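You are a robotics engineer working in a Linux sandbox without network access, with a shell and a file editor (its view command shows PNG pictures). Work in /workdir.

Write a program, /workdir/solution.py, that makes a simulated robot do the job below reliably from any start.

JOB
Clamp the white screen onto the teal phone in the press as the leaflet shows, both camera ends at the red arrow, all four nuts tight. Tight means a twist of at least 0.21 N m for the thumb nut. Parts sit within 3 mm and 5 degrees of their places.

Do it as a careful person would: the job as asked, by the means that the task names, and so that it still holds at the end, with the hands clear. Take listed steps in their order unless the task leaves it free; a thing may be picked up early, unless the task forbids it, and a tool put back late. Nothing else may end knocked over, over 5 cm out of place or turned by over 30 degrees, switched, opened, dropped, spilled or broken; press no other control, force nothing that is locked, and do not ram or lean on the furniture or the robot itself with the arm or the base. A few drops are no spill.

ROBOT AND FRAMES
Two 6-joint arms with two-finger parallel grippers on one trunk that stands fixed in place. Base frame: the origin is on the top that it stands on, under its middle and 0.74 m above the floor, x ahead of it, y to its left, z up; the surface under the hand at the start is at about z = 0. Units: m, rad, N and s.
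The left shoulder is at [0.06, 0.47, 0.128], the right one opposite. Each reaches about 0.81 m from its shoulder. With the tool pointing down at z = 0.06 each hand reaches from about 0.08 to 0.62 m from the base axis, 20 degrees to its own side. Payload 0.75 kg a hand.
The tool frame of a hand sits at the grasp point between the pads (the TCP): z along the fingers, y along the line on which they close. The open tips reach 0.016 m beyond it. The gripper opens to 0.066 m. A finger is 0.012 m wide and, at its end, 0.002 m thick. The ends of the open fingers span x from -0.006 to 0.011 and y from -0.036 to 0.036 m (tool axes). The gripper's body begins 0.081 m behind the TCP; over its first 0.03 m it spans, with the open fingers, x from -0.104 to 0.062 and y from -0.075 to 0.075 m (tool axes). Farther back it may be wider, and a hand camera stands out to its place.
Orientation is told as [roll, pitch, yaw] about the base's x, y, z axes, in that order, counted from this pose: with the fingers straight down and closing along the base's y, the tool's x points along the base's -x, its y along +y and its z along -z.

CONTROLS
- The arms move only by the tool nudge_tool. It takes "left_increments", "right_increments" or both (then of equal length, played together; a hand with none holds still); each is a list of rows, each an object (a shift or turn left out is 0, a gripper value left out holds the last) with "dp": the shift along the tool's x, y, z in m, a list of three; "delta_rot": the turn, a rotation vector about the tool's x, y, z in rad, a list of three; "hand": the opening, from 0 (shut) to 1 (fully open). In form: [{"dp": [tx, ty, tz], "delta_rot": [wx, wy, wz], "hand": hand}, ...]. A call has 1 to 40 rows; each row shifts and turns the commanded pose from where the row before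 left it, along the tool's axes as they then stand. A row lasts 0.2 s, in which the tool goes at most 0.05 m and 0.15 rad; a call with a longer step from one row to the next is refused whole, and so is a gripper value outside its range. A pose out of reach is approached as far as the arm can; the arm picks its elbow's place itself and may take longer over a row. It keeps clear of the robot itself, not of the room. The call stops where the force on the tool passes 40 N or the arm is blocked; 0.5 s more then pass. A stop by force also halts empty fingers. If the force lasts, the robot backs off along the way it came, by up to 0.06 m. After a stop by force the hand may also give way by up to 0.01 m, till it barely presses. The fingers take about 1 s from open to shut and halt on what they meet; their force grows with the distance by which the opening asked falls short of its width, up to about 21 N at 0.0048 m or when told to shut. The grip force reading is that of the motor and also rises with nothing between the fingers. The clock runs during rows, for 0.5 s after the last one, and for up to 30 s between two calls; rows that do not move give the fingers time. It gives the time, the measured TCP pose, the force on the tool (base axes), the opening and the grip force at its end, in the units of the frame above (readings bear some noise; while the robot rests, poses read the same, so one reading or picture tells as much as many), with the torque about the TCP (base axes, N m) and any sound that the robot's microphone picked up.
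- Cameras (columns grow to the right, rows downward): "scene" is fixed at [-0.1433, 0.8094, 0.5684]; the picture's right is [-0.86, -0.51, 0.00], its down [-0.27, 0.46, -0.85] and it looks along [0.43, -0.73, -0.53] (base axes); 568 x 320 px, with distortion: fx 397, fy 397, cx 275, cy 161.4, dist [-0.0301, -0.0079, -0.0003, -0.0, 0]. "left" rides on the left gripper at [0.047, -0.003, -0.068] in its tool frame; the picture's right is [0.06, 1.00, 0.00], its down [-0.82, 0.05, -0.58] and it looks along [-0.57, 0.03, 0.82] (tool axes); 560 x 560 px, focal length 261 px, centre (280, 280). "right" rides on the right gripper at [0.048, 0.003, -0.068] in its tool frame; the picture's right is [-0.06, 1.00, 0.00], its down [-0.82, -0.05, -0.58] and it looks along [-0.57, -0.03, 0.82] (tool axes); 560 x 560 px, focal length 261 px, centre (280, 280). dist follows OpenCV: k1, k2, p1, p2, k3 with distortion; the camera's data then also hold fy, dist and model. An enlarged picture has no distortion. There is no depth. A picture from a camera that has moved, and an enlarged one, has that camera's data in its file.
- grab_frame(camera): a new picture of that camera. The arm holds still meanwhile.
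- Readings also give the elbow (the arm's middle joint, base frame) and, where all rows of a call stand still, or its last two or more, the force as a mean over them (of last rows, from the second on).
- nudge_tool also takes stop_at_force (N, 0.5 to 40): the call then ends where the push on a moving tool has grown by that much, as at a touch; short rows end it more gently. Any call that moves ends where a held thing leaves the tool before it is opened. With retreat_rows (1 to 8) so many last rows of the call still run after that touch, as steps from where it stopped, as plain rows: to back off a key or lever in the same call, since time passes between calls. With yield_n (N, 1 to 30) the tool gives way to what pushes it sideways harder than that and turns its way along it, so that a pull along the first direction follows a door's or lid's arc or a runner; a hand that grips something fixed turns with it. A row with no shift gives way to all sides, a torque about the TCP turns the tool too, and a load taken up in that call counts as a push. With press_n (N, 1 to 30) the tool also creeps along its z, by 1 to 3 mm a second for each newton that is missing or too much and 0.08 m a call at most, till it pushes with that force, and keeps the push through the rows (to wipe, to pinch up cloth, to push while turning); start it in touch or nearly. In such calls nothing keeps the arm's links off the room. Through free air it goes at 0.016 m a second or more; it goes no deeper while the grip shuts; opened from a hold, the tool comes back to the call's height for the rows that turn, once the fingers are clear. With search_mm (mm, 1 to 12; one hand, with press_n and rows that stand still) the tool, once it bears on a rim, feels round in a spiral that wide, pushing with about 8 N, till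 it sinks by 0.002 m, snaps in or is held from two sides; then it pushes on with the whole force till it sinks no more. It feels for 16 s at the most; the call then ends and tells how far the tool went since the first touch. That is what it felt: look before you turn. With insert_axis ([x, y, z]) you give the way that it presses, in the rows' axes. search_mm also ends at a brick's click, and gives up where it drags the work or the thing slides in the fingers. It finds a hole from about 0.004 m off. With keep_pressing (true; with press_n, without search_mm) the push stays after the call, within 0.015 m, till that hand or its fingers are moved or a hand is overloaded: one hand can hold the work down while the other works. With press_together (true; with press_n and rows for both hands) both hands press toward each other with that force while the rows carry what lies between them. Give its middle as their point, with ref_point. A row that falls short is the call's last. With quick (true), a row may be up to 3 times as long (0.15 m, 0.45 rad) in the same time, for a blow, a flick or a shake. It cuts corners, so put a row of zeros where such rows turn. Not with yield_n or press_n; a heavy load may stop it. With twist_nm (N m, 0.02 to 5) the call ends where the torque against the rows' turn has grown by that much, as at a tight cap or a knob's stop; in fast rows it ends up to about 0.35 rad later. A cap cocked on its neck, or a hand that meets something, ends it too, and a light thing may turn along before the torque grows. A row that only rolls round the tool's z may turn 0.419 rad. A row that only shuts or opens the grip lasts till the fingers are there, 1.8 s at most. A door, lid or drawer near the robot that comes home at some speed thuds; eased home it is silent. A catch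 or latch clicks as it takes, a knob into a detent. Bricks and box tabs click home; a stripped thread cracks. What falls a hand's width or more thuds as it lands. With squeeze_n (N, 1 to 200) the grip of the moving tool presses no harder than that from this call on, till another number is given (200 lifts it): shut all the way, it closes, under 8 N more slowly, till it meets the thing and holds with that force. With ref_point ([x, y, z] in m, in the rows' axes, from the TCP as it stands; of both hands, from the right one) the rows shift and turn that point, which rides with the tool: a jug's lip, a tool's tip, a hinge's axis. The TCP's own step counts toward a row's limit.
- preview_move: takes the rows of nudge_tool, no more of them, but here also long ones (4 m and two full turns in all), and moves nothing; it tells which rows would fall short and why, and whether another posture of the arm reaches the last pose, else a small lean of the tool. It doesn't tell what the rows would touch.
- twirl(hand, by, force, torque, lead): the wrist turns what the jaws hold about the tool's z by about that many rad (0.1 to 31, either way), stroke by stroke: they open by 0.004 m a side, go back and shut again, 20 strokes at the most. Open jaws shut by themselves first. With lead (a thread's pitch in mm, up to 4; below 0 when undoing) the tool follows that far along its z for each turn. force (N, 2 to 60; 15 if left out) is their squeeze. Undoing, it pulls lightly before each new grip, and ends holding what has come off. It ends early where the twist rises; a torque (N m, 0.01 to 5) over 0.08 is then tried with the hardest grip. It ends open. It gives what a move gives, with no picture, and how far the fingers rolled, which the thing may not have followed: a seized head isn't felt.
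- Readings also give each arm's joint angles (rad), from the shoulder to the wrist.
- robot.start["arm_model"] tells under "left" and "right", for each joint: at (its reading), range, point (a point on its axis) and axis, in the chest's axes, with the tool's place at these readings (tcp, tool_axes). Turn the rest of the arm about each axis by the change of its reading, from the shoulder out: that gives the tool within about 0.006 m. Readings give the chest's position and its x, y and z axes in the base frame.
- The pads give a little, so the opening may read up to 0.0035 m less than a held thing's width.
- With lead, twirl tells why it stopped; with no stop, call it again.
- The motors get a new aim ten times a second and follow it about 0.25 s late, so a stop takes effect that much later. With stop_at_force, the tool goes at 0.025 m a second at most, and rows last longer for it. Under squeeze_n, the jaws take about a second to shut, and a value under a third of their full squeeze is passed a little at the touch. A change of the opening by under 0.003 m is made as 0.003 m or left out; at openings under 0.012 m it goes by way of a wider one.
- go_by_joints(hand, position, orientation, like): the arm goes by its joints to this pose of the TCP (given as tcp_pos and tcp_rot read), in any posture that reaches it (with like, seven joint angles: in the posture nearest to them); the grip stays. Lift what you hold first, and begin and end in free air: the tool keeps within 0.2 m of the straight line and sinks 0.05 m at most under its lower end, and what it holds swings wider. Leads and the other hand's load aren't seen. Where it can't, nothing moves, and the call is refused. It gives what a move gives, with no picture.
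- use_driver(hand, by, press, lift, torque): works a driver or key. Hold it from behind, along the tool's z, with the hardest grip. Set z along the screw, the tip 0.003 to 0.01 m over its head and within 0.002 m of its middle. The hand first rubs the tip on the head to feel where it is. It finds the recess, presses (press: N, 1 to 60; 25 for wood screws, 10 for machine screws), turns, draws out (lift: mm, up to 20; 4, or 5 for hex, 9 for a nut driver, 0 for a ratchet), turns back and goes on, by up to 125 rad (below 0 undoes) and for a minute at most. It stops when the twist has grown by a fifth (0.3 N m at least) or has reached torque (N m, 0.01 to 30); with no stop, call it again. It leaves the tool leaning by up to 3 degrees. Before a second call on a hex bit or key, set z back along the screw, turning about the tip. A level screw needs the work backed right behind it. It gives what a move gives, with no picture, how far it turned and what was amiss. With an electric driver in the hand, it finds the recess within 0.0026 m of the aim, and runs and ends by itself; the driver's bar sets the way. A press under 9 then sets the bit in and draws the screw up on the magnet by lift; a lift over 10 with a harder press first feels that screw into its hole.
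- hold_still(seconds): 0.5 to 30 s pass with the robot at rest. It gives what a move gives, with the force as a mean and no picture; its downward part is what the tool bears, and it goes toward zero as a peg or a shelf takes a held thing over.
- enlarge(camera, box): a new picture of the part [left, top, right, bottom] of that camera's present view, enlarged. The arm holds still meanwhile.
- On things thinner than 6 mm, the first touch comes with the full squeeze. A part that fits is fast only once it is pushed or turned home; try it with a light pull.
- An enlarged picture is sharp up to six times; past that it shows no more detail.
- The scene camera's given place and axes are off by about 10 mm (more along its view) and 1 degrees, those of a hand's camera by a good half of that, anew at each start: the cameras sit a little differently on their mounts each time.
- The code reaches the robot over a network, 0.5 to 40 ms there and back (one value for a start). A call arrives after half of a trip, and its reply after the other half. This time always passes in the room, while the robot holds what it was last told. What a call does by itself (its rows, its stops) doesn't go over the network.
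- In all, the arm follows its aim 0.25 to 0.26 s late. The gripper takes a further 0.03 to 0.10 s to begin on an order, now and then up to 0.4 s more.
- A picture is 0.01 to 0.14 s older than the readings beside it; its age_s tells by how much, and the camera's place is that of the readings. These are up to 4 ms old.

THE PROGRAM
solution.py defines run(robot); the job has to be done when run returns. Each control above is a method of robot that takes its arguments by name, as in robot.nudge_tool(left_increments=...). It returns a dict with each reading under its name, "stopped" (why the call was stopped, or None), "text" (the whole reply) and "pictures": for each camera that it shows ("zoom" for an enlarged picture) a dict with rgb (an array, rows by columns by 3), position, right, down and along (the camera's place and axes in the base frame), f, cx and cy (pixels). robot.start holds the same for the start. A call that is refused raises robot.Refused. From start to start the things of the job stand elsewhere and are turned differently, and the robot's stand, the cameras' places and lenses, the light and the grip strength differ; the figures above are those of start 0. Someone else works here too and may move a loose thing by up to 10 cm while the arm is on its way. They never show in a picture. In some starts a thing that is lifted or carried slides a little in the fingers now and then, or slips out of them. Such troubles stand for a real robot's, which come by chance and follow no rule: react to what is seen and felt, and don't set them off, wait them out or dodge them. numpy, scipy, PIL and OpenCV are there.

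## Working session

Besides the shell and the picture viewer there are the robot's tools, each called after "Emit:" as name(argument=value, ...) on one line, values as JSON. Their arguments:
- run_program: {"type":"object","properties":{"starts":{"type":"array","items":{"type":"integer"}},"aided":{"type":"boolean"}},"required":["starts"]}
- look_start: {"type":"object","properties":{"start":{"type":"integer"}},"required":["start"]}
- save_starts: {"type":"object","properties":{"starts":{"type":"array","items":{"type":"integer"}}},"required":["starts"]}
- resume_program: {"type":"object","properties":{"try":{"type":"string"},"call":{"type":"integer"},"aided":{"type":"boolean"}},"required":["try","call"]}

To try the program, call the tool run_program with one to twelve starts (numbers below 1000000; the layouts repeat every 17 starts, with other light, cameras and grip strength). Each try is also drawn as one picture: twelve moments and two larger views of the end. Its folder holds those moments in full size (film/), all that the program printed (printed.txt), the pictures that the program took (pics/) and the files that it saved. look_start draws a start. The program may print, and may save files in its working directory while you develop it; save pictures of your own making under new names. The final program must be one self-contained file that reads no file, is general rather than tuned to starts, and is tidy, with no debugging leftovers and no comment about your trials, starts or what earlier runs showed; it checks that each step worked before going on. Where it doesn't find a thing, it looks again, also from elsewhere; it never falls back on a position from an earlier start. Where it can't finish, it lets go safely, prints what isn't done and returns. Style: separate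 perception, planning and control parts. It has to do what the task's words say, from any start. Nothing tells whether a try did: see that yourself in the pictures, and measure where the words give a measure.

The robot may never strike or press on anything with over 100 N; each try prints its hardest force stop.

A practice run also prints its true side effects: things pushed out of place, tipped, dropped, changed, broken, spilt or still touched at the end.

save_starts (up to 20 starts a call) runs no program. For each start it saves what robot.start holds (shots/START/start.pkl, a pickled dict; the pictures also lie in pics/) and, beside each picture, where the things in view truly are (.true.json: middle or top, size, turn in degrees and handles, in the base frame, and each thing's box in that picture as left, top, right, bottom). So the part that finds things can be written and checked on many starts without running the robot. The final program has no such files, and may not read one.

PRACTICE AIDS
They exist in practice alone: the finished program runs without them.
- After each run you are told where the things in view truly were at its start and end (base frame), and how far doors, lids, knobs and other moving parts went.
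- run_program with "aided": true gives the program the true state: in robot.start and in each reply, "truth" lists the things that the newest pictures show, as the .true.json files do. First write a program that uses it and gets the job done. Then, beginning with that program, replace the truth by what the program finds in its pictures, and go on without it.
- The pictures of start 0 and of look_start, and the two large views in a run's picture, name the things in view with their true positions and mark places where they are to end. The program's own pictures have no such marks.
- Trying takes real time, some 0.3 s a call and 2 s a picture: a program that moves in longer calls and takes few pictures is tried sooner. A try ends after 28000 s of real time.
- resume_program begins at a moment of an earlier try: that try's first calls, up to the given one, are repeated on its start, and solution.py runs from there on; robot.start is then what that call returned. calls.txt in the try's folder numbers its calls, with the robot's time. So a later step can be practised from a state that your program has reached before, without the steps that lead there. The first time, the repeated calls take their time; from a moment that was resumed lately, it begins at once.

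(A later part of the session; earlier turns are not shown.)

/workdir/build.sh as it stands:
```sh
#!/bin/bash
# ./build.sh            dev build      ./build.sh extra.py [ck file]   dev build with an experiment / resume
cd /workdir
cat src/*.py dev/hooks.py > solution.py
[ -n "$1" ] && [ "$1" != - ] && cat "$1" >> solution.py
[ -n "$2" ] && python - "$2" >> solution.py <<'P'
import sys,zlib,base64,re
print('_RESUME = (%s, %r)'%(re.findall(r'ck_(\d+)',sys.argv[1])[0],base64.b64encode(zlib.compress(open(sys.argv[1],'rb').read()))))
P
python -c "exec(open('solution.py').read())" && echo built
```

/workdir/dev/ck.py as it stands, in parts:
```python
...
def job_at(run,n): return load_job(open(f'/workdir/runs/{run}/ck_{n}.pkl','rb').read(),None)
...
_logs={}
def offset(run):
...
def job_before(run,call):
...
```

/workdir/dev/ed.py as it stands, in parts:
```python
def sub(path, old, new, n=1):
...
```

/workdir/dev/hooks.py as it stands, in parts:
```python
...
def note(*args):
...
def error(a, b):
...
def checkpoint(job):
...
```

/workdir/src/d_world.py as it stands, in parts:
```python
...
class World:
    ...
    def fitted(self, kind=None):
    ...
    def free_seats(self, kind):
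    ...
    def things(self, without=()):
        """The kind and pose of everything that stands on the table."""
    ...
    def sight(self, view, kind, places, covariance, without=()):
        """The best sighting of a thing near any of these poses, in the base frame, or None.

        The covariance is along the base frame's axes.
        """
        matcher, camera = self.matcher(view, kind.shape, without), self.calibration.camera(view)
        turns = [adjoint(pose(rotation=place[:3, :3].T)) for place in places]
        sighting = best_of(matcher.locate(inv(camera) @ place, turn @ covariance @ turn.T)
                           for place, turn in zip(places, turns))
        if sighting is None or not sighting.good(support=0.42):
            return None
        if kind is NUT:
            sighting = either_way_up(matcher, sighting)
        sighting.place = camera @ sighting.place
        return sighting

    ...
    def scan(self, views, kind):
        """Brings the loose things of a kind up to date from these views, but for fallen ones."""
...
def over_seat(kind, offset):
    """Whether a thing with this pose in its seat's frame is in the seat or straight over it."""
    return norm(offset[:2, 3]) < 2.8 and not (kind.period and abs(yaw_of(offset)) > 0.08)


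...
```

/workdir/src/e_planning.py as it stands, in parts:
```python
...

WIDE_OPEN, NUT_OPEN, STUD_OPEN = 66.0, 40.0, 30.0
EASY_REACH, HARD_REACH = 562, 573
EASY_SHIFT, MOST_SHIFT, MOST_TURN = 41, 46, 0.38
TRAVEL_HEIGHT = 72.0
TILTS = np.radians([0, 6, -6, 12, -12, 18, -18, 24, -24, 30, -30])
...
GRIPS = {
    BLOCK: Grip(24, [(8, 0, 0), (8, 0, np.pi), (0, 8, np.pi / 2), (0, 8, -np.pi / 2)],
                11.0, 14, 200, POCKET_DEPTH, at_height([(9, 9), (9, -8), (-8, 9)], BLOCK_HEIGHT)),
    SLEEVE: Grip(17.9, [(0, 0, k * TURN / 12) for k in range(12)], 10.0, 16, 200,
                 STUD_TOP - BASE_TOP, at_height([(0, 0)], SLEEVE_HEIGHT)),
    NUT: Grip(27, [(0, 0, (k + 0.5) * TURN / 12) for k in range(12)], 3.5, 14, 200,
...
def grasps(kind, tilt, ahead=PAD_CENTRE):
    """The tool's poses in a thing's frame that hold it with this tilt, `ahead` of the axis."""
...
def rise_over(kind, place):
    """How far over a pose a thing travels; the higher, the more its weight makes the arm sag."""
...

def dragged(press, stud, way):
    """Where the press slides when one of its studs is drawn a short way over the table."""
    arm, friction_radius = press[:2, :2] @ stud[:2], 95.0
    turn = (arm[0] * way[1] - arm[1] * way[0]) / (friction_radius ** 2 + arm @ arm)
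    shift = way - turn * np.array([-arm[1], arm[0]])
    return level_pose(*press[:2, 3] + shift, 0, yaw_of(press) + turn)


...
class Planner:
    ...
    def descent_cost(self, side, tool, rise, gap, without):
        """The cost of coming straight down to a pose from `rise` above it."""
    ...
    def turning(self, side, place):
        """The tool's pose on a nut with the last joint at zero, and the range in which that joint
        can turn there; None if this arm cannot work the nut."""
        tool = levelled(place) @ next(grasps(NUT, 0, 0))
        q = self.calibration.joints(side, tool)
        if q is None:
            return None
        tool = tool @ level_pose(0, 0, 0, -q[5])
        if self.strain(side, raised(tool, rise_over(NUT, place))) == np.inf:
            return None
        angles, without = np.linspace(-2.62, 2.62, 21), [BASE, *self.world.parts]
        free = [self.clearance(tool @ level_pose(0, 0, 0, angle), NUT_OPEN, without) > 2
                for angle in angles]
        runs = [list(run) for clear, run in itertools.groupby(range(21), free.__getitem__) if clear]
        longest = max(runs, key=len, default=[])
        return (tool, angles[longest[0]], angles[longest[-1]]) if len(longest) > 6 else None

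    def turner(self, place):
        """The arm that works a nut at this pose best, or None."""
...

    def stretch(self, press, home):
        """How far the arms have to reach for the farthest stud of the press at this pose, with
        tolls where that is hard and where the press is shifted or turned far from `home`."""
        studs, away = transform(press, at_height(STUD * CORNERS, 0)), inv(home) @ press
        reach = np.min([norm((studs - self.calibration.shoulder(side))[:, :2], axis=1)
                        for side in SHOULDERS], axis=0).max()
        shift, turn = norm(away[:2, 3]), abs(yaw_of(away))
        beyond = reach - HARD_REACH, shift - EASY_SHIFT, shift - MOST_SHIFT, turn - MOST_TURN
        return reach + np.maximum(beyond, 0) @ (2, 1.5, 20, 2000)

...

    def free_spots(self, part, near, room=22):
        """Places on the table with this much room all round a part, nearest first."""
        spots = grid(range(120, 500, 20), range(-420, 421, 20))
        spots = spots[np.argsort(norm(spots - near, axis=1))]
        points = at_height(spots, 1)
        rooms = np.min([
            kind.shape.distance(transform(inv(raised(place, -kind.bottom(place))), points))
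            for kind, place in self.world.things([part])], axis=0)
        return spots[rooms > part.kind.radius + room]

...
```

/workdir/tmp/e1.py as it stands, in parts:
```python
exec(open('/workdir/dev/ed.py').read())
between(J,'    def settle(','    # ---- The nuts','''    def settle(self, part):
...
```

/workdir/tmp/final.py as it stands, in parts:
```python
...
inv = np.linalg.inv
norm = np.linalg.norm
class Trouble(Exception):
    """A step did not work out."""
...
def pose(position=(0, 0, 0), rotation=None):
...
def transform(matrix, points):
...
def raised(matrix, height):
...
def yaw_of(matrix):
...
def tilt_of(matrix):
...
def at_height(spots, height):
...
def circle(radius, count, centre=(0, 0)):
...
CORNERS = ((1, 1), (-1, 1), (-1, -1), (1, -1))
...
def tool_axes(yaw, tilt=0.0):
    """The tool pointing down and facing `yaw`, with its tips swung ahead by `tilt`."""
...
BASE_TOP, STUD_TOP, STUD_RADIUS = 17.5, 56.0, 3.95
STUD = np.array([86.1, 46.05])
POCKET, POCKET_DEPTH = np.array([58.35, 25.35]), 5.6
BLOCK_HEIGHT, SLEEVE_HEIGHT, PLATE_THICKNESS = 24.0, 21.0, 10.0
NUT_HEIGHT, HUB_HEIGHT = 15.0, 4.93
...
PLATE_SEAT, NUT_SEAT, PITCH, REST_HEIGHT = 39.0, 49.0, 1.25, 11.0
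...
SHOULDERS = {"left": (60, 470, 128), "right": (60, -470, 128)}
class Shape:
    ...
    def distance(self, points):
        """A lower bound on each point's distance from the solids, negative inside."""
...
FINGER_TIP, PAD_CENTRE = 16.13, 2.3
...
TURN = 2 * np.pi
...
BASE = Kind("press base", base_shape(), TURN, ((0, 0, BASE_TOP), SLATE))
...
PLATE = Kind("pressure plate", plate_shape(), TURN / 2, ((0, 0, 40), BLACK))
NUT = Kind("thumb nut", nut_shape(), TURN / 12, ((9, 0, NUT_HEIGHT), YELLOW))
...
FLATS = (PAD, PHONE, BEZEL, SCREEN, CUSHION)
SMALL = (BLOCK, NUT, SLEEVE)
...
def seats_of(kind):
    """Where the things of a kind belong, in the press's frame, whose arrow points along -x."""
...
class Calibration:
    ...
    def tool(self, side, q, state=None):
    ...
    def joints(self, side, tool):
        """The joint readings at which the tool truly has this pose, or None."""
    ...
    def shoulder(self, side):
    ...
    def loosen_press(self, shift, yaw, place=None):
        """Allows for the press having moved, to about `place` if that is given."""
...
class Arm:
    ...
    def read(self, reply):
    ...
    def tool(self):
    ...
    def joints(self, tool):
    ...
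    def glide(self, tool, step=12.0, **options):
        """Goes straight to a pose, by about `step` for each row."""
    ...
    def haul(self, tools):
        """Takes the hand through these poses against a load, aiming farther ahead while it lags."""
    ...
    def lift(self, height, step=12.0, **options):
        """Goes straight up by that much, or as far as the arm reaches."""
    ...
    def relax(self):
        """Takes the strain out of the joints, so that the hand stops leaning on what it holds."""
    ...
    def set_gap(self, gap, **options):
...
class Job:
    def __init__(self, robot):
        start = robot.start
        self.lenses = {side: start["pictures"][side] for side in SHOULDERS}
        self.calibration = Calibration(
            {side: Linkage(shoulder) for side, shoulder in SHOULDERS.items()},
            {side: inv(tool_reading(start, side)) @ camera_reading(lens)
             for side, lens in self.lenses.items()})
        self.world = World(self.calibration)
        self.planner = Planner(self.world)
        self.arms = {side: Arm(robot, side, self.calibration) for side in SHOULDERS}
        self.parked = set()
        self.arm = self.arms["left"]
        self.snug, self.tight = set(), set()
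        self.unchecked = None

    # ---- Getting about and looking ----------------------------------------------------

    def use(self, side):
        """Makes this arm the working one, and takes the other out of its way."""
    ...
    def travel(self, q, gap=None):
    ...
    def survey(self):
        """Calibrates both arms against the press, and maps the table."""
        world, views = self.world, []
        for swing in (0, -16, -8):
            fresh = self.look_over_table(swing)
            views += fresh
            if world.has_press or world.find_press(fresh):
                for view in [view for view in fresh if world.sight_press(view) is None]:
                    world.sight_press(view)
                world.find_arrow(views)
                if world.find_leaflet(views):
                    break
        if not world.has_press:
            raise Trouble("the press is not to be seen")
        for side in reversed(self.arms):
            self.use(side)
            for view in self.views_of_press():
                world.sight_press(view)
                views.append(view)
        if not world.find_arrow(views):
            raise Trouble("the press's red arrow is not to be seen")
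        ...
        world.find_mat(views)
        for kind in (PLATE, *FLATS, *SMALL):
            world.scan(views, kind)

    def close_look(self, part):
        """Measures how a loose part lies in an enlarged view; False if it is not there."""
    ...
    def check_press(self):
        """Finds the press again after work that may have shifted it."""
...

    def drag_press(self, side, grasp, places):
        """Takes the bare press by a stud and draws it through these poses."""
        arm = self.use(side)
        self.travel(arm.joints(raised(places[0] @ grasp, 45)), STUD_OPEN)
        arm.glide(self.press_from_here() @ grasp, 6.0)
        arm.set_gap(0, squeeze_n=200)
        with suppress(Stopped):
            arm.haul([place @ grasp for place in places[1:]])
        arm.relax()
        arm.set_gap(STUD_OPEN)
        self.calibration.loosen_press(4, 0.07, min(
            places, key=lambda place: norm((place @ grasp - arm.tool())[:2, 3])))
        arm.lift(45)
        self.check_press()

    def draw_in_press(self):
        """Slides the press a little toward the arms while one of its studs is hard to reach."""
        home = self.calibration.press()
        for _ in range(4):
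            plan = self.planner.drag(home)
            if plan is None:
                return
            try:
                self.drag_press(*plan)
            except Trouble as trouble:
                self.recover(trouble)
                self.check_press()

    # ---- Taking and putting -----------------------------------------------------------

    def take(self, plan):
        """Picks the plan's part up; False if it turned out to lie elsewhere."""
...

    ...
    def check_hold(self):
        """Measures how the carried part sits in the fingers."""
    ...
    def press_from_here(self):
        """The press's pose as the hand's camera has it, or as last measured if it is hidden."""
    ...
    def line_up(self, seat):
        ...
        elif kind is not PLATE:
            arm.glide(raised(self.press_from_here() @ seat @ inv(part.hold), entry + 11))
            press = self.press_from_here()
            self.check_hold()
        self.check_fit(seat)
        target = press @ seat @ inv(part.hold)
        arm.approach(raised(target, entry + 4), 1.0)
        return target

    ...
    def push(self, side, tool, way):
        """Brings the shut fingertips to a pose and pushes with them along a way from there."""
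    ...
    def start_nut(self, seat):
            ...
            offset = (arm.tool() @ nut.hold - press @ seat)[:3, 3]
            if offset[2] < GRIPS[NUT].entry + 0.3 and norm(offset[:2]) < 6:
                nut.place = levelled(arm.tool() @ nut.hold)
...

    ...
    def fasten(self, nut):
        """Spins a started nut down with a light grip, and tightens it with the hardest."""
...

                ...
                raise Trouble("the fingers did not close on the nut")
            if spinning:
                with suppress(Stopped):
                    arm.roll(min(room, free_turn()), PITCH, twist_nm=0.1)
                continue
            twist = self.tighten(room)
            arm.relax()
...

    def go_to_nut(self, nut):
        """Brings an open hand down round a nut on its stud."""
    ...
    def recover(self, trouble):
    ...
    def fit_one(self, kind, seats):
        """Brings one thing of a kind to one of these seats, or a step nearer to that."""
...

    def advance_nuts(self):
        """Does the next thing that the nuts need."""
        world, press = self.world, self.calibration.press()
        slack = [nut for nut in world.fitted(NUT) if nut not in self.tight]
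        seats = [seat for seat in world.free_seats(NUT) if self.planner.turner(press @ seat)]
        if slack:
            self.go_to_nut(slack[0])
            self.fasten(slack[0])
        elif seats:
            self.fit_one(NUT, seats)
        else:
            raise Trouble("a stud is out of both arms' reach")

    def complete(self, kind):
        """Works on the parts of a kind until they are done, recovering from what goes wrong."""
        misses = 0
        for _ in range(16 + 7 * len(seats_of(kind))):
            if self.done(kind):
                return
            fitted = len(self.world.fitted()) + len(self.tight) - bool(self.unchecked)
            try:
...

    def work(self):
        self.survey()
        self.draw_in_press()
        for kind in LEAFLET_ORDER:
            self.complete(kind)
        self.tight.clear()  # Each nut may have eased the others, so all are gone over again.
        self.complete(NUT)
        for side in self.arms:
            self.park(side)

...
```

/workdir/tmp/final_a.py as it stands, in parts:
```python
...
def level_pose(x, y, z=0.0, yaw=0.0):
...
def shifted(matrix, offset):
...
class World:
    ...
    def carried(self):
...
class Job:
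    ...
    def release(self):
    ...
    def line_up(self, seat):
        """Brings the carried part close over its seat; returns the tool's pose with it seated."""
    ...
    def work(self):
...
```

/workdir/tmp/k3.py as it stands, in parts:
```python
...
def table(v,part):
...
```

```bash
cd /workdir; cat dev/ed.py; cat > tmp/e60.py <<'E'
exec(open('/workdir/dev/ed.py').read())
def rep(p,old,new):
    s=open(p).read(); assert s.count(old)==1,(p,s.count(old),old); open(p,'w').write(s.replace(old,new))
def span(p,a,b,new):
    s=open(p).read(); i=s.index(a); j=s.index(b,i); open(p,'w').write(s[:i]+new+s[j:])
W_,L_,J_,B_='src/d_world.py','src/e_planning.py','src/g_job.py','src/b_things.py'
rep(W_,'''    return norm(offset[:2, 3]) < 2.8 and not (kind.period and abs(yaw_of(offset)) > 0.08)
''','''    if kind is NUT:
        return norm(offset[:2, 3]) < 5 and tilt_of(offset) < 0.15
    return norm(offset[:2, 3]) < 2.8 and not (kind.period and abs(yaw_of(offset)) > 0.08)
''')
rep(B_,'''STUD = np.array([86.1, 46.05])
''','''STUD = np.array([86.1, 46.05])
STUDS = STUD * CORNERS
''')
rep(L_,'''WIDE_OPEN, NUT_OPEN, STUD_OPEN = 66.0, 40.0, 30.0
EASY_REACH, HARD_REACH = 562, 573
''','''WIDE_OPEN, NUT_OPEN, DRAG_OPEN = 66.0, 40.0, 32.0
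HANDY_REACH, EASY_REACH, HARD_REACH = 546, 562, 573
''')
rep(L_,'''def dragged(press, stud, way):
    """Where the press slides when one of its studs is drawn a short way over the table."""
    arm, friction_radius = press[:2, :2] @ stud[:2], 95.0
''','''def dragged(press, point, way):
    """Where the press slides when one of its points is drawn a short way over the table."""
    arm, friction_radius = press[:2, :2] @ point[:2], 95.0
''')
rep(L_,'''raised(tool, rise_over(NUT, place))) == np.inf:''','''raised(tool, TRAVEL_HEIGHT + 2 - place[2, 3])) == np.inf:''')
span(L_,'    def stretch(self','    def free_spots(','''    def stretch(self, press, home, studs):
        """How far the arms have to reach for the farthest of some studs of the press at this pose,
        with tolls where that is hard and where the press is shifted or turned far from `home`."""
        spots, away = transform(press, at_height(studs, 0)), inv(home) @ press
        reach = np.min([norm((spots - self.calibration.shoulder(side))[:, :2], axis=1)
                        for side in SHOULDERS], axis=0).max(initial=HANDY_REACH)
        shift, turn = norm(away[:2, 3]), abs(yaw_of(away))
        beyond = reach - HARD_REACH, shift - EASY_SHIFT, shift - MOST_SHIFT, turn - MOST_TURN
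        return reach + np.maximum(beyond, 0) @ (2, 1.5, 20, 2000)

    def room_round_press(self, press):
        """How far the press at this pose would be from the other things."""
        outlines = np.vstack([transform(inv(press) @ place, kind.outline)
                              for kind, place in self.world.things([BASE, *self.world.fitted()])])
        return BASE.shape.distance(outlines * (1, 1, 0)).min()

    def handholds(self):
        """The points by which the press can be dragged, each with its grasps in the press's frame:
        the handle once the plate is on, and the studs before that."""
        if self.world.fitted(PLATE):
            handle = [raised(grasp, PLATE_SEAT) for tilt in TILTS for grasp in grasps(PLATE, tilt)]
            return [(np.zeros(3), handle)]
        turns = [tool_axes(k * TURN / 12, -tilt) for tilt in TILTS[::2] for k in range(12)]
        return [(stud, [pose(stud - axes @ (PAD_CENTRE, 0, FINGER_TIP - 7), axes) for axes in turns])
                for stud in at_height(STUDS, BASE_TOP + 14)]

    def drag_grasp(self, places, choices):
        """The arm and the one of these grasps that hold the press at these poses, or None.

        It is best drawn by the face of a pad, and across the arm rather than along it.
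        """
        options, without = [], [BASE, *self.world.fitted()]
        for side, grasp in itertools.product(SHOULDERS, choices):
            cost = sum(self.descent_cost(side, place @ grasp, 45, DRAG_OPEN, without)
                       for place in places)
            first, last = places[0] @ grasp, places[-1] @ grasp
            way, outward = (last - first)[:3, 3], (first[:3, 3] - SHOULDERS[side]) / 450
            cost += (abs(way @ first[:3, 0]) + abs(way @ outward) * norm(outward) ** 3) / norm(way)
            options.append((cost + 6 * (np.pi - tilt_of(grasp)) ** 2, side, grasp))
        cost, side, grasp = min(options, key=lambda option: option[0])
        return (side, grasp) if cost < 12 else None

    def drag(self, home, studs):
        """How to drag the press so that these studs come within easy reach while it stays near home.

        Returns the arm, its grasp and the poses that the press passes through, or None if
        nothing is to be gained.
        """
        press, options = self.calibration.press(), []
        present = self.stretch(press, home, studs)
        if present < EASY_REACH:
            return None
        for (point, choices), way in itertools.product(self.handholds(), circle(4, 48)):
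            places = [press]
            for _ in range(20):
                places = [*places, dragged(places[-1], point, way)]
                cost = self.stretch(places[-1], home, studs) + 0.3 * len(places)
                if cost < present - 6:
                    options.append((cost, choices, places))
        needed = min(15, self.room_round_press(press) - 2)
        for _, choices, places in sorted(options, key=lambda option: option[0]):
            if all(self.room_round_press(place) > needed for place in places[::-3]):
                choice = self.drag_grasp((press, places[-1]), choices)
                if choice:
                    return *choice, places
        return None

''')
span(J_,'    def drag_press(self','    # ---- Taking and putting','''    def drag_press(self, side, grasp, places):
        """Takes hold of the press and draws it through these poses."""
        arm = self.use(side)
        note("DRAG", side, len(places), error(places[-1], places[0]))
        self.travel(arm.joints(raised(places[0] @ grasp, 45)), DRAG_OPEN)
        arm.glide(self.press_from_here() @ grasp, 6.0)
        arm.set_gap(0, squeeze_n=200)
        with suppress(Stopped):
            arm.haul([place @ grasp for place in places[1:]])
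        arm.relax()
        arm.set_gap(DRAG_OPEN)
        self.calibration.loosen_press(4, 0.07, min(
            places, key=lambda place: norm((place @ grasp - arm.tool())[:2, 3])))
        arm.lift(45)
        self.check_press()
        note("dragged", error(self.calibration.press(), places[-1]), "from home", error(self.calibration.press(), self.home))

    def shift_press(self, studs):
        """Slides the press while one of these studs is hard to reach, or it is far from home."""
        for _ in range(4):
            plan = self.planner.drag(self.home, studs)
            note("stretch", self.planner.stretch(self.calibration.press(), self.home, studs), error(self.calibration.press(), self.home), plan and (plan[0], len(plan[2])))
            if plan is None:
                return
            try:
                self.drag_press(*plan)
            except Trouble as trouble:
                self.recover(trouble)
                self.check_press()

''')
rep(J_,'''        self.unchecked = None

    # ---- Getting about''','''        self.unchecked = self.home = None

    # ---- Getting about''')
rep(J_,'''        for kind in (PLATE, *FLATS, *SMALL):
            world.scan(views, kind)
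''','''        for kind in (PLATE, *FLATS, *SMALL):
            world.scan(views, kind)
        self.home = self.calibration.press()
''')
rep(J_,'''            arm.glide(raised(self.press_from_here() @ seat @ inv(part.hold), entry + 11))
            press = self.press_from_here()
            self.check_hold()
''','''            press = self.press_from_here()
            arm.glide(raised(press @ seat @ inv(part.hold), entry + 11))
            with suppress(Trouble):
                press = self.press_from_here()
            self.check_hold()
''')
rep(J_,"GRIPS[NUT].entry + 0.3 and","GRIPS[NUT].entry + 2.3 and")
rep(J_,'''            if spinning:
                with suppress(Stopped):
''','''            if spinning:
                with suppress(Stopped):
                    if nut.seat[2, 3] > STUD_TOP - 0.5:  # It takes the thread under a light push.
                        arm.glide(raised(arm.tool(), -3), 3.0, touching=True)
''')
span(J_,'    def advance_nuts(self','    def complete(self','''    def advance_nuts(self):
        """Does the next thing that the nuts need; the press is moved for a stud out of reach."""
        world, planner, press = self.world, self.planner, self.calibration.press()
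        slack = [nut for nut in world.fitted(NUT) if nut not in self.tight]
        waiting = [*(nut.seat for nut in slack), *world.free_seats(NUT)]
        slack = [nut for nut in slack if planner.turner(press @ nut.seat)]
        seats = [seat for seat in world.free_seats(NUT) if planner.turner(press @ seat)]
        if slack:
            self.go_to_nut(slack[0])
            self.fasten(slack[0])
        elif seats:
            self.fit_one(NUT, seats)
        else:
            plan = planner.drag(self.home, STUDS) or planner.drag(self.home, [waiting[0][:2, 3]])
            if plan is None:
                raise Trouble("a stud is out of both arms' reach")
            self.drag_press(*plan)
            checkpoint(self)

''')
rep(J_,"            self.draw_in_press()\n","            self.shift_press(STUDS)\n")
rep(J_,'''        self.complete(NUT)
        for side''','''        self.complete(NUT)
        self.shift_press(STUDS[:0])
        for side''')
E
python tmp/e60.py && grep -n "STUD_OPEN\|STUD \* CORNERS\|draw_in" src/*.py dev/hooks.py; python dev/final.py tmp/final.py; awk 'length>100{print FNR": "$0}' tmp/final.py; cat tmp/res.sh; grep -n "checkpoint\|PLAN thumb" runs/056_start203/out.txt | tail -12 | cut -c1-120
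```

```text
def sub(path, old, new, n=1):
    s=open(path).read(); assert s.count(old)>=1,(path,old); open(path,'w').write(s.replace(old,new,n))
def between(path,a,b,new):
    s=open(path).read(); i=s.index(a); j=s.index(b,i); open(path,'w').write(s[:i]+new+s[j:])
A,B,P,W,L,C,J=['/workdir/src/'+n+'.py' for n in ('a_geometry','b_things','c_perception','d_world','e_planning','f_control','g_job')]
src/b_things.py:11:STUDS = STUD * CORNERS
2985 lines; over 100: 2 ; over 105: 0
1887:         return [(stud, [pose(stud - axes @ (PAD_CENTRE, 0, FINGER_TIP - 7), axes) for axes in turns])
1907:         """How to drag the press so that these studs come within easy reach while it stays near home.
#!/bin/bash
# res.sh RUN ck call KIND
cd /workdir
(cat dev/t3.py; echo "_KIND = $4") > tmp/t3k.py
./build.sh tmp/t3k.py runs/$1/ck_$2.pkl && sed -i "s/^_RESUME = ($2,/_RESUME = ($3,/" solution.py && tail -c 300 solution.py | head -c 50; grep -o "^_RESUME = ([0-9]*" solution.py
245:[533 739s] checkpoint
247:[536 743s] checkpoint
248:[536 743s] PLAN thumb nut left cost 0.02 tilt 0 seat [269.5   22.86]
300:[645 894s] checkpoint
301:[645 894s] PLAN thumb nut right cost 0.02 tilt 0 seat [278.95 -68.39]
366:[766 1056s] checkpoint
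367:[766 1056s] PLAN thumb nut right cost 3.98 tilt 0 seat [450.79 -49.19]
430:[918 1235s] checkpoint
431:[918 1235s] PLAN thumb nut right cost 4.57 tilt 0 table [200.   0.]
438:[940 1266s] checkpoint
439:[940 1266s] PLAN thumb nut left cost 4.56 tilt 0 seat [441.1   40.61]
497:[1061 1432s] checkpoint
```

```bash
cd /workdir; python - <<'E'
exec(open('/workdir/dev/ed.py').read())
sub(L,'''        return [(stud, [pose(stud - axes @ (PAD_CENTRE, 0, FINGER_TIP - 7), axes) for axes in turns])
''','''        contact = (PAD_CENTRE, 0, FINGER_TIP - 7)
        return [(stud, [pose(stud - axes @ contact, axes) for axes in turns])
''')
sub(L,'"""How to drag the press so that these studs come within easy reach while it stays near home.','"""How to drag the press so that these studs are easy to reach and it stays near home.')
E
python dev/final.py tmp/final.py; cat > tmp/x3.py <<'E'
exec(open('/workdir/dev/ck.py').read())
import time
for run,n0,n in (('056_start203',63,536),('056_start217',57,None)):
    j0=job_at(run,n0);home=j0.calibration.press();print('home',home[:2,3])
    t=time.time();p=j0.planner.drag(home,STUDS);print('first',p and (p[0],len(p[2]),error(p[2][-1],home)),time.time()-t)
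    n=n or [int(re.findall(r'\[(\d+) ',l)[0]) for l in open(f'runs/{run}/out.txt') if 'PLAN thumb' in l][0]
    for d in ((0,0),(6,4),(6,-6),(15,0),(38,8),(-10,-5)):
        job=job_before(run,n);cal=job.calibration;pl=job.planner
        cal.state[:2]+=d;press=cal.press()
        ok=[pl.turner(press@s) for s in seats_of(NUT)]
        out=[d,ok]
        for studs in [STUDS]+[[s[:2,3]] for s,o in zip(seats_of(NUT),ok) if not o]+[STUDS[:0]]:
            t=time.time();p=pl.drag(home,studs)
            out.append((len(studs),p and (p[0],len(p[2]),round(np.degrees(np.pi-tilt_of(p[1]))),error(p[2][-1],home)[:2].round(),[bool(pl.turner(p[2][-1]@s)) for s in seats_of(NUT)].count(False)),round(time.time()-t,1)))
        print(*out,sep='\n     ')
E
python tmp/x3.py
```

```text
2986 lines; over 100: 0 ; over 105: 0
home [398.9   -5.09]
first ('left', 13, array([-40.45,  -6.52,   0.  ,   0.  ,   0.  ,   8.6 ])) 0.49979233741760254
(0, 0)
     ['left', 'left', 'right', 'right']
     (4, None, 0.1)
     (0, None, 0.0)
(6, 4)
     ['left', 'left', 'right', 'right']
     (4, ('right', 3, 12, array([-41.,  -6.]), 0), 0.3)
     (0, None, 0.0)
(6, -6)
     [None, 'left', 'right', 'right']
     (4, ('right', 4, 12, array([-40.,  -6.]), 0), 0.3)
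     (1, ('right', 11, 18, array([-33.,  25.]), 1), 0.3)
     (0, None, 0.0)
(15, 0)
     [None, 'left', 'right', None]
     (4, ('right', 5, 12, array([-40.,  -7.]), 0), 0.2)
     (1, ('right', 10, 24, array([-33.,  25.]), 1), 0.3)
     (1, ('right', 6, 12, array([-29., -29.]), 1), 0.2)
     (0, None, 0.0)
(38, 8)
     [None, 'left', 'right', None]
     (4, ('right', 11, 18, array([-41.,  -7.]), 0), 0.3)
     (1, ('right', 11, 24, array([-29.,  27.]), 1), 0.2)
     (1, ('right', 11, 18, array([-29., -30.]), 1), 0.2)
     (0, None, 0.0)
(-10, -5)
     ['left', 'left', 'right', 'right']
     (4, ('right', 4, 12, array([-41.,  -6.]), 0), 0.2)
     (0, ('right', 4, 12, array([-37., -14.]), 1), 0.2)
home [441.15 -37.94]
first ('left', 9, array([-21.95,  11.14,   0.  ,   0.  ,   0.  ,   7.05])) 0.7151646614074707
(0, 0)
     ['left', 'right', 'right', 'left']
     (4, None, 0.0)
     (0, None, 0.0)
(6, 4)
     ['left', 'right', 'right', 'left']
     (4, None, 0.0)
     (0, None, 0.0)
(6, -6)
     ['left', 'right', 'right', 'left']
     (4, None, 0.0)
     (0, None, 0.0)
(15, 0)
     ['left', 'right', 'right', 'left']
     (4, ('left', 4, 24, array([-32.,  17.]), 0), 0.2)
     (0, None, 0.0)
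(38, 8)
     ['left', 'right', None, 'left']
     (4, ('left', 11, 30, array([-36.,  17.]), 0), 0.2)
     (1, ('left', 12, 30, array([-38.,  11.]), 0), 0.2)
     (0, None, 0.0)
(-10, -5)
     ['left', 'right', 'right', 'left']
     (4, ('left', 3, 24, array([-38.,  17.]), 0), 0.2)
     (0, ('right', 3, 18, array([-38.,  15.]), 0), 0.2)
```

```bash
cd /workdir; cat > tmp/t5.py <<'E'


def _main(job):
    world, planner, cal = job.world, job.planner, job.calibration
    job.home = level_pose(398.9 + 10, -5.09, 0, yaw_of(cal.press()) - np.radians(8.7))
    original = Job.start_nut

    def unturned(self, seat):
        Job.start_nut = pulled
        arm, nut = self.arm, self.world.carried()
        tool, low, high = self.planner.turning(arm.side, self.calibration.press() @ seat)
        seat = level_pose(*seat[:3, 3], yaw_of(inv(self.calibration.press()) @ tool @ level_pose(0, 0, 0, low) @ nut.hold))
        target = self.line_up(seat)
        arm.glide(raised(target, 6), 3.0, touching=True)
        self.release()
        arm.lift(40)
        self.world.parts.remove(nut)
        raise Trouble("TEST left unturned")

    def pulled(self, seat):
        Job.start_nut = original
        entry = GRIPS[NUT].entry
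        check = Job.check_hold
        def fooled(job):
            check(job)
            part = job.world.carried()
            if part.seat is not None:
                part.hold = shifted(part.hold, (0, 0, -4))
                Job.check_hold = check
        Job.check_hold = fooled
        try:
            original(self, seat)
        finally:
            Job.check_hold = check
    Job.start_nut = unturned
    press = cal.press()
    places = [shifted(press, np.array([9, -2, 0]) * s) for s in np.linspace(0, 1, 4)]
    job.drag_press(*planner.drag_grasp((press, places[-1]), planner.handholds()[0][1]), places)
    job.work()
E
./build.sh tmp/t5.py runs/056_start203/ck_536.pkl
```

```text
built
```

Emit:
resume_program(try="056_start203", call=536, aided=true)

```text
start 203: the program ran to its end; ended at 1790 s after 807 calls; force stops 5, the hardest at 40 N; side effects: none; picture: runs/057_start203/film.png
truly, at the start (base frame, m): press base middle [0.398, 0.0, 0.028], turned -2.0 degrees; silicone pad middle [0.252, 0.345, 0.013], turned -98.0 degrees; teal phone body middle [0.273, 0.494, 0.014], turned -98.0 degrees; screen bezel middle [0.339, 0.333, 0.012], turned -98.0 degrees; white touch screen middle [0.36, 0.481, 0.012], turned -98.0 degrees; yellow cushion middle [0.426, 0.32, 0.014], turned -98.0 degrees; corner block middle [0.336, 0.103, 0.012], turned -42.0 degrees; spacer sleeve middle [0.132, -0.268, 0.011], turned 81.0 degrees; corner block middle [0.337, -0.227, 0.012], turned 103.0 degrees; spacer sleeve middle [0.219, 0.207, 0.011], turned 8.0 degrees; corner block middle [0.274, 0.156, 0.012], turned 2.0 degrees; spacer sleeve middle [0.335, -0.144, 0.011], turned 178.0 degrees; corner block middle [0.169, 0.025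, 0.012], turned -87.0 degrees; spacer sleeve middle [0.107, -0.126, 0.011], turned -142.0 degrees; pressure plate middle [0.441, -0.249, 0.02], turned -87.0 degrees; thumb nut middle [0.187, 0.088, 0.008], turned 163.0 degrees
truly, at the end (base frame, m): press base middle [0.359, -0.012, 0.028], turned 7.0 degrees; spacer sleeve middle [0.279, -0.069, 0.029], turned -178.0 degrees; pressure plate middle [0.36, -0.011, 0.059], turned -173.0 degrees; thumb nut middle [0.268, 0.023, 0.057], turned 174.0 degrees; thumb nut middle [0.279, -0.068, 0.057], turned 96.0 degrees; thumb nut middle [0.45, -0.047, 0.057], turned -100.0 degrees; thumb nut middle [0.438, 0.045, 0.057], turned -150.0 degrees; phone parts rest middle [0.345, 0.408, 0.006], turned -98.0 degrees
Trying again: TEST left unturned.
Trying again: stopped in row 5 (right hand): the held thing left the tool; the commanded pose is now the measured one.
```

```bash
cd /workdir; grep -v "twist\|change\|hold \[" runs/057_start203/out.txt | cut -c1-200 | head -150
```

```text
[536 0s] DRAG right 4 [ 9. -2.  0.  0.  0.  0.]
[539 747s] press [ 0.37  0.14 -0.27 -0.03 -0.09  0.02]
[549 759s] ODD nudge_tool stopped in row 2 (right hand): the force on the tool passed its limit at 40 N (the readings are from after the stop); the commanded pose is now the measured one []
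[555 766s] check press [-1.26  2.03  0.    0.    0.    0.47] [(array([358.,  -9.,  28.]), 7.0, 0, [0.0, 0.056])]
[555 766s] dragged [-7.26  3.36  0.    0.    0.    0.47] from home [-47.4   -7.92   0.     0.     0.     9.17]
[555 766s] PLAN thumb nut left cost 0.02 tilt 0 seat [270.93  23.47]
[565 785s] take thumb nut at [189.82  85.09   0.08] err [ 0.3   0.39 -1.43  0.32  0.13 -0.19]
[570 796s] arrived [ 0.85  0.6  -3.22  0.66  0.53  0.2 ] bend 1.16
[576 799s] stud [-1.14 -0.46  0.38 -0.01 -0.01  0.16] True
[576 799s] ready [ 4.17 14.45 21.59  0.48  0.53  0.48] [ 0.85 -0.02 17.65]
[578 801s] above [ 0.16  0.75  9.07  0.12 -0.06 -0.07]
[582 806s] TROUBLE TEST left unturned
[588 818s] search thumb nut [270.27  21.92]
[588 818s] suspect thumb nut [271.  20.  49.]
[590 820s] DOUBT thumb nut sup 0.98 col 1.00 seen 1.00
[590 820s] FOUND sup 0.98 col 1.00 seen 1.00 (array([269.16,  22.56,  55.67]), array([-0., -0.,  1.]))
[599 836s] nut z 56.03 [ 0.91 -2.44  2.59] [(array([267.,  27.,  63.]), -46.0, 0, [0.056, 0.071])]
[603 838s] nut z 55.93 [ 0.16 -1.56  1.53] [(array([267.,  27.,  63.]), -46.0, 0, [0.056, 0.071])]
[607 842s] nut z 55.81 [-0.07 -1.15  1.17] [(array([267.,  27.,  63.]), -46.0, 0, [0.056, 0.071])]
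[615 854s] nut z 54.92 [-0.22 -0.34 -6.7 ] [(array([267.,  27.,  62.]), 16.0, 0, [0.055, 0.07])]
[619 858s] nut z 54.66 [ 0.2  -1.46  1.19] [(array([267.,  27.,  62.]), 16.0, 0, [0.055, 0.07])]
[626 871s] nut z 53.87 [-0.29 -1.44  0.99] [(array([267.,  27.,  61.]), 81.0, 0, [0.054, 0.069])]
[633 882s] nut z 52.55 [ 0.13 -1.31  1.71] [(array([267.,  27.,  60.]), 131.0, 0, [0.053, 0.068])]
[640 897s] nut z 51.56 [-0.65 -1.67  1.63] [(array([267.,  27.,  59.]), -165.0, 0, [0.052, 0.067])]
[644 900s] nut z 51.61 [ 0.16  0.11 -3.98] [(array([267.,  27.,  59.]), -165.0, 0, [0.052, 0.067])]
[648 903s] nut z 51.62 [ 0.41 -2.25  0.05] [(array([267.,  27.,  59.]), -165.0, 0, [0.052, 0.067])]
[652 906s] nut z 51.65 [-0.82  0.14 -1.8 ] [(array([267.,  27.,  59.]), -165.0, 0, [0.052, 0.067])]
[661 921s] nut z 50.57 [-0.92 -1.46  0.02] [(array([267.,  27.,  58.]), -100.0, 0, [0.051, 0.066])]
[665 924s] nut z 50.53 [ 0.65 -0.61 -0.59] [(array([267.,  27.,  58.]), -100.0, 0, [0.051, 0.066])]
[672 936s] nut z 49.74 [-0.03 -0.69 -1.39] [(array([267.,  27.,  57.]), -7.0, 0, [0.05, 0.065])]
[706 968s] TWIST 0.4
[711 975s] check press [ 0.1  -1.23  0.    0.    0.   -0.14] [(array([358.,  -9.,  28.]), 7.0, 0, [0.0, 0.056])]
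[711 975s] PLAN thumb nut right cost 0.02 tilt 0 seat [279.97 -68.4 ]
[720 992s] take thumb nut at [ 280.55 -146.45   -0.53] err [ 0.92  0.4  -0.53 -0.2   0.11  0.25]
[725 1003s] arrived [ 1.39 -0.89 -1.55 -0.47 -0.19 -0.03] bend 1.36
[731 1005s] stud [-1.08 -0.53  0.08 -0.02 -0.02 -0.01] True
[731 1005s] ready [-8.84 -7.81 23.58 -0.22 -0.23 -0.17] [ 0.99  0.04 17.68]
[733 1008s] above [-0.59  0.26 10.77 -0.11 -0.14  0.13]
[734 1009s] down [-0.03  0.39  6.11 -0.14 -0.28  0.19]
[738 1015s] started [-1.55 -0.6   9.66] [(array([267.,  27.,  57.]), 174.0, 0, [0.049, 0.064])]
[740 1018s] ODD nudge_tool stopped in row 5 (right hand): the held thing left the tool; the commanded pose is now the measured one []
[740 1018s] TROUBLE stopped in row 5 (right hand): the held thing left the tool; the commanded pose is now the measured one
[747 1029s] search thumb nut [278.71 -72.32]
[750 1032s] search thumb nut [220. -80.]
[750 1032s] suspect thumb nut [283. -70.  49.]
[752 1033s] DOUBT thumb nut sup 0.96 col 1.00 seen 1.00
[752 1033s] FOUND sup 0.96 col 1.00 seen 1.00 (array([280.56, -71.23,  54.13]), array([0.  , 0.01, 1.  ]))
[761 1048s] nut z 54.36 [1.79 1.34 0.44] [(array([267.,  23.,  57.]), 175.0, 0, [0.049, 0.064])]
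[765 1052s] nut z 54.27 [-1.05 -0.54 -1.2 ] [(array([267.,  23.,  57.]), 175.0, 0, [0.049, 0.064])]
[772 1065s] nut z 53.40 [-0.65 -0.19  0.06] [(array([267.,  23.,  57.]), 175.0, 0, [0.049, 0.064])]
[779 1078s] nut z 52.25 [-0.48  0.41  0.61] [(array([267.,  23.,  57.]), 175.0, 0, [0.049, 0.064])]
[786 1092s] nut z 51.33 [-0.77  0.79  0.99] [(array([267.,  23.,  57.]), 175.0, 0, [0.049, 0.064])]
[793 1104s] nut z 50.42 [-0.59  0.55  1.  ] [(array([267.,  23.,  57.]), 175.0, 0, [0.049, 0.064])]
[800 1116s] nut z 49.29 [-0.61  0.27  0.83] [(array([267.,  23.,  57.]), 175.0, 0, [0.049, 0.064])]
[841 1154s] TWIST 0.46
[846 1162s] check press [ 2.34 -1.11  0.    0.    0.    1.22] [(array([359., -11.,  28.]), 8.0, 0, [0.0, 0.056])]
[846 1162s] PLAN thumb nut right cost 4.33 tilt 0 seat [453.54 -50.  ]
[853 1175s] PLAN thumb nut right cost 4.33 tilt 0 seat [453.54 -50.  ]
[862 1186s] take thumb nut at [ 226.86 -123.99   -0.93] err [-0.59  0.55 -0.28 -0.06 -0.06  0.09]
[867 1198s] arrived [-1.87  0.75 -6.73 -0.46  0.9  -0.22] bend 0.55
[873 1201s] stud [-0.69 -0.37 -0.06 -0.09  0.03 -0.05] True
[873 1201s] ready [-12.1   -1.39  18.74  -0.44   0.69  -0.34] [ 0.34  0.1  18.82]
[875 1203s] above [ 0.79 -0.03  7.86 -0.13  0.04 -0.02]
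[876 1204s] down [ 0.7  -0.02  7.74  0.01 -0.22  0.03]
[880 1210s] started [-3.45 -4.27  5.97] [(array([267.,  23.,  57.]), 175.0, 0, [0.049, 0.064])]
[886 1217s] nut z 54.78 [-0.52 -1.68 -1.65] [(array([267.,  23.,  57.]), 175.0, 0, [0.049, 0.064])]
[890 1221s] nut z 54.79 [-0.68 -0.21 -0.81] [(array([267.,  23.,  57.]), 175.0, 0, [0.049, 0.064])]
[897 1232s] nut z 53.87 [-0.31 -0.1  -0.61] [(array([267.,  23.,  57.]), 175.0, 0, [0.049, 0.064])]
[904 1246s] nut z 52.71 [0.12 0.03 0.01] [(array([268.,  23.,  57.]), 175.0, 0, [0.049, 0.064])]
[911 1258s] nut z 51.76 [0.6  0.03 5.11] [(array([268.,  23.,  57.]), 175.0, 0, [0.049, 0.064])]
[915 1262s] nut z 51.81 [ 0.69 -0.85 -2.39] [(array([268.,  23.,  57.]), 175.0, 0, [0.049, 0.064])]
[919 1265s] nut z 51.84 [ 0.72 -1.19  0.58] [(array([268.,  23.,  57.]), 175.0, 0, [0.049, 0.064])]
[926 1278s] nut z 50.86 [ 0.88 -0.23  4.04] [(array([268.,  23.,  57.]), 175.0, 0, [0.049, 0.064])]
[930 1282s] nut z 50.84 [ 0.5  -1.5  -0.87] [(array([268.,  23.,  57.]), 175.0, 0, [0.049, 0.064])]
[934 1284s] nut z 50.93 [0.87 2.06 2.99] [(array([268.,  23.,  57.]), 175.0, 0, [0.049, 0.064])]
[938 1288s] nut z 50.94 [-1.13 -2.42 -1.83] [(array([268.,  23.,  57.]), 175.0, 0, [0.049, 0.064])]
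[947 1301s] nut z 49.93 [1.58 2.01 5.7 ] [(array([268.,  23.,  57.]), 175.0, 0, [0.049, 0.064])]
[951 1305s] nut z 50.03 [ 0.24 -2.06  0.42] [(array([268.,  23.,  57.]), 175.0, 0, [0.049, 0.064])]
[955 1308s] nut z 49.87 [0.53 0.36 0.41] [(array([268.,  23.,  57.]), 175.0, 0, [0.049, 0.064])]
[962 1316s] nut z 49.72 [ 0.53 -0.06  0.14] [(array([268.,  23.,  57.]), 175.0, 0, [0.049, 0.064])]
[995 1347s] TWIST 0.45
[1000 1353s] check press [ 1.07 -0.32  0.    0.    0.   -0.6 ] [(array([359., -12.,  28.]), 7.0, 0, [0.0, 0.056])]
[1000 1353s] checkpoint
[1000 1353s] PLAN thumb nut right cost 5.01 tilt 0 table [200.   0.]
[1008 1366s] take thumb nut at [ 277.79 -266.08   -0.52] err [ 1.23  0.49  1.68 -0.19  0.04 -0.22]
[1017 1378s] put down [199.76  -0.48   0.  ] [0. 0. 1.] [-0.32 -0.41 -0.79 -0.3  -0.31  0.21]
[1020 1382s] checkpoint
[1020 1382s] PLAN thumb nut left cost 5.00 tilt 0 seat [441.8   39.12]
[1032 1404s] take thumb nut at [200.17  -2.48   0.26] err [-0.41  0.53 -2.43  0.23  0.04 -0.03]
[1037 1416s] arrived [ -2.16   0.57 -11.11   0.29   1.55  -0.03] bend 0.53
[1043 1419s] stud [-2.34  0.44  0.44  0.    0.    0.  ] False
[1043 1419s] ready [-3.48 15.23 12.7   0.3   1.67  0.02] [-1.44 -0.16 17.29]
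[1047 1424s] above [ 0.83  0.3   9.13  0.21 -0.12  0.54]
[1048 1426s] down [-0.17 -0.1   6.06 -0.05 -0.19 -0.17]
[1052 1431s] started [-2.74 -0.22  5.43] [(array([268.,  23.,  57.]), 175.0, 0, [0.049, 0.064])]
[1058 1439s] nut z 54.43 [ 0.62 -1.29 -1.56] [(array([268.,  23.,  57.]), 175.0, 0, [0.049, 0.064])]
[1065 1452s] nut z 53.60 [ 0.19 -1.65 -4.24] [(array([268.,  23.,  57.]), 175.0, 0, [0.049, 0.064])]
[1069 1455s] nut z 53.55 [ 0.18 -1.43 -1.79] [(array([268.,  23.,  57.]), 175.0, 0, [0.049, 0.064])]
[1076 1468s] nut z 52.61 [ 0.07 -0.98 -0.26] [(array([268.,  23.,  57.]), 175.0, 0, [0.049, 0.064])]
[1083 1480s] nut z 51.50 [ 0.32 -0.96 -1.12] [(array([268.,  23.,  57.]), 175.0, 0, [0.049, 0.064])]
[1090 1492s] nut z 50.27 [-0.23 -0.22 -3.34] [(array([268.,  23.,  57.]), 175.0, 0, [0.049, 0.064])]
[1094 1495s] nut z 50.25 [-0.7  -0.15 -4.31] [(array([268.,  23.,  57.]), 175.0, 0, [0.049, 0.064])]
[1098 1499s] nut z 50.50 [-1.83  1.32 -2.85] [(array([268.,  23.,  57.]), 175.0, 0, [0.049, 0.064])]
[1102 1502s] nut z 50.39 [-0.1   0.78  5.24] [(array([268.,  23.,  57.]), 175.0, 0, [0.049, 0.064])]
[1111 1516s] nut z 49.62 [-0.83 -0.61 -1.21] [(array([268.,  23.,  57.]), 175.0, 0, [0.049, 0.064])]
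[1157 1559s] TWIST 0.43
[1162 1569s] check press [-0.39 -0.22  0.    0.    0.   -0.08] [(array([359., -12.,  28.]), 7.0, 0, [0.0, 0.056])]
[1162 1569s] checkpoint
[1171 1579s] nut z 49.08 [-0.47 -1.82  2.92] [(array([268.,  23.,  57.]), 175.0, 0, [0.049, 0.064])]
[1175 1582s] nut z 48.76 [ 1.24  0.41 -2.82] [(array([268.,  23.,  57.]), 175.0, 0, [0.049, 0.064])]
[1179 1585s] nut z 49.06 [-0.5   0.14 -1.24] [(array([268.,  23.,  57.]), 175.0, 0, [0.049, 0.064])]
[1192 1598s] TWIST 0.43
[1197 1604s] check press [-0.24 -0.19  0.    0.    0.   -0.08] [(array([359., -12.,  28.]), 7.0, 0, [0.0, 0.056])]
[1207 1619s] nut z 48.88 [ 1.28 -2.55 -0.03] [(array([268.,  23.,  57.]), 175.0, 0, [0.049, 0.064])]
[1211 1622s] nut z 49.16 [ 1.09  0.2  -0.8 ] [(array([268.,  23.,  57.]), 175.0, 0, [0.049, 0.064])]
[1216 1628s] TWIST 0.45
[1221 1633s] check press [0.28 0.16 0.   0.   0.   0.06] [(array([359., -12.,  28.]), 7.0, 0, [0.0, 0.056])]
[1231 1650s] nut z 49.16 [-3.22  1.75 -2.48] [(array([268.,  23.,  57.]), 175.0, 0, [0.049, 0.064])]
[1235 1653s] nut z 49.16 [ 0.04 -0.04 -2.34] [(array([268.,  23.,  57.]), 175.0, 0, [0.049, 0.064])]
[1239 1656s] nut z 49.25 [-0.27  1.39 -0.1 ] [(array([268.,  23.,  57.]), 175.0, 0, [0.049, 0.064])]
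[1246 1664s] TWIST 0.41
[1251 1670s] check press [0.01 0.11 0.   0.   0.   0.07] [(array([359., -12.,  28.]), 7.0, 0, [0.0, 0.056])]
[1261 1686s] nut z 48.52 [ 1.96 -4.12 -2.15] [(array([268.,  23.,  57.]), 174.0, 0, [0.049, 0.064])]
[1265 1689s] nut z 48.69 [1.2  1.02 0.9 ] [(array([268.,  23.,  57.]), 174.0, 0, [0.049, 0.064])]
[1269 1692s] nut z 48.46 [-0.25 -1.69 -2.31] [(array([268.,  23.,  57.]), 174.0, 0, [0.049, 0.064])]
[1273 1695s] nut z 48.35 [-0.89 -2.45 -2.21] [(array([268.,  23.,  57.]), 174.0, 0, [0.049, 0.064])]
[1282 1704s] TWIST 0.44
[1287 1711s] check press [-0.03 -0.06  0.    0.    0.   -0.04] [(array([359., -12.,  28.]), 7.0, 0, [0.0, 0.056])]
[1287 1711s] stretch 623.4 [-47.93 -11.33   0.     0.     0.     9.3 ] ('right', 4)
[1287 1711s] DRAG right 4 [12.  0.  0.  0.  0.  0.]
[1290 1715s] press [ 0.61 -0.22 -0.2  -0.06 -0.08 -0.15]
[1295 1722s] ODD nudge_tool stopped in row 2 (right hand): the force on the tool passed its limit at 40 N (the readings are from after the stop); the commanded pose is now the measured one []
[1301 1730s] check press [0.51 0.17 0.   0.   0.   0.02] [(array([359., -12.,  28.]), 7.0, 0, [0.0, 0.056])]
[1301 1730s] dragged [-11.49   0.17   0.     0.     0.     0.02] from home [-47.43 -11.16   0.     0.     0.     9.32]
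[1301 1730s] stretch 611.99 [-47.43 -11.16   0.     0.     0.     9.32] ('right', 3)
[1301 1730s] DRAG right 3 [8. 0. 0. 0. 0. 0.]
[1304 1734s] press [ 0.26 -0.19 -0.25 -0.03 -0.03 -0.13]
[1309 1740s] ODD nudge_tool stopped in row 2 (right hand): the force on the tool passed its limit at 40 N (the readings are from after the stop); the commanded pose is now the measured one []
[1315 1748s] check press [-0.25  0.05  0.    0.    0.    0.07] [(array([359., -12.,  28.]), 7.0, 0, [0.0, 0.056])]
[1315 1748s] dragged [-8.25  0.05  0.    0.    0.    0.07] from home [-47.68 -11.11   0.     0.     0.     9.39]
[1315 1748s] stretch 617.08 [-47.68 -11.11   0.     0.     0.     9.39] ('right', 3)
[1315 1748s] DRAG right 3 [7.73 2.07 0.   0.   0.   0.  ]
[1318 1753s] press [ 0.51 -0.13 -0.27 -0.05 -0.07 -0.16]
[1323 1760s] ODD nudge_tool stopped in row 2 (right hand): the force on the tool passed its limit at 40 N (the readings are from after the stop); the commanded pose is now the measured one []
[1329 1767s] check press [-1.87  0.43  0.    0.    0.    0.1 ] [(array([359., -12.,  28.]), 7.0, 0, [0.0, 0.056])]
[1329 1767s] dragged [-5.73 -0.6   0.    0.    0.    0.1 ] from home [-45.68  -9.64   0.     0.     0.     9.48]
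[1329 1767s] stretch 568.31 [-45.68  -9.64   0.     0.     0.     9.48] ('right', 3)
[1329 1767s] DRAG right 3 [8. 0. 0. 0. 0. 0.]
[1332 1772s] press [-0.5  -0.88 -0.17 -0.14  0.01 -0.2 ]
[1336 1778s] ODD nudge_tool stopped in row 2 (right hand): the force on the tool passed its limit at 40 N (the readings are from after the stop); the commanded pose is now the measured one []
```

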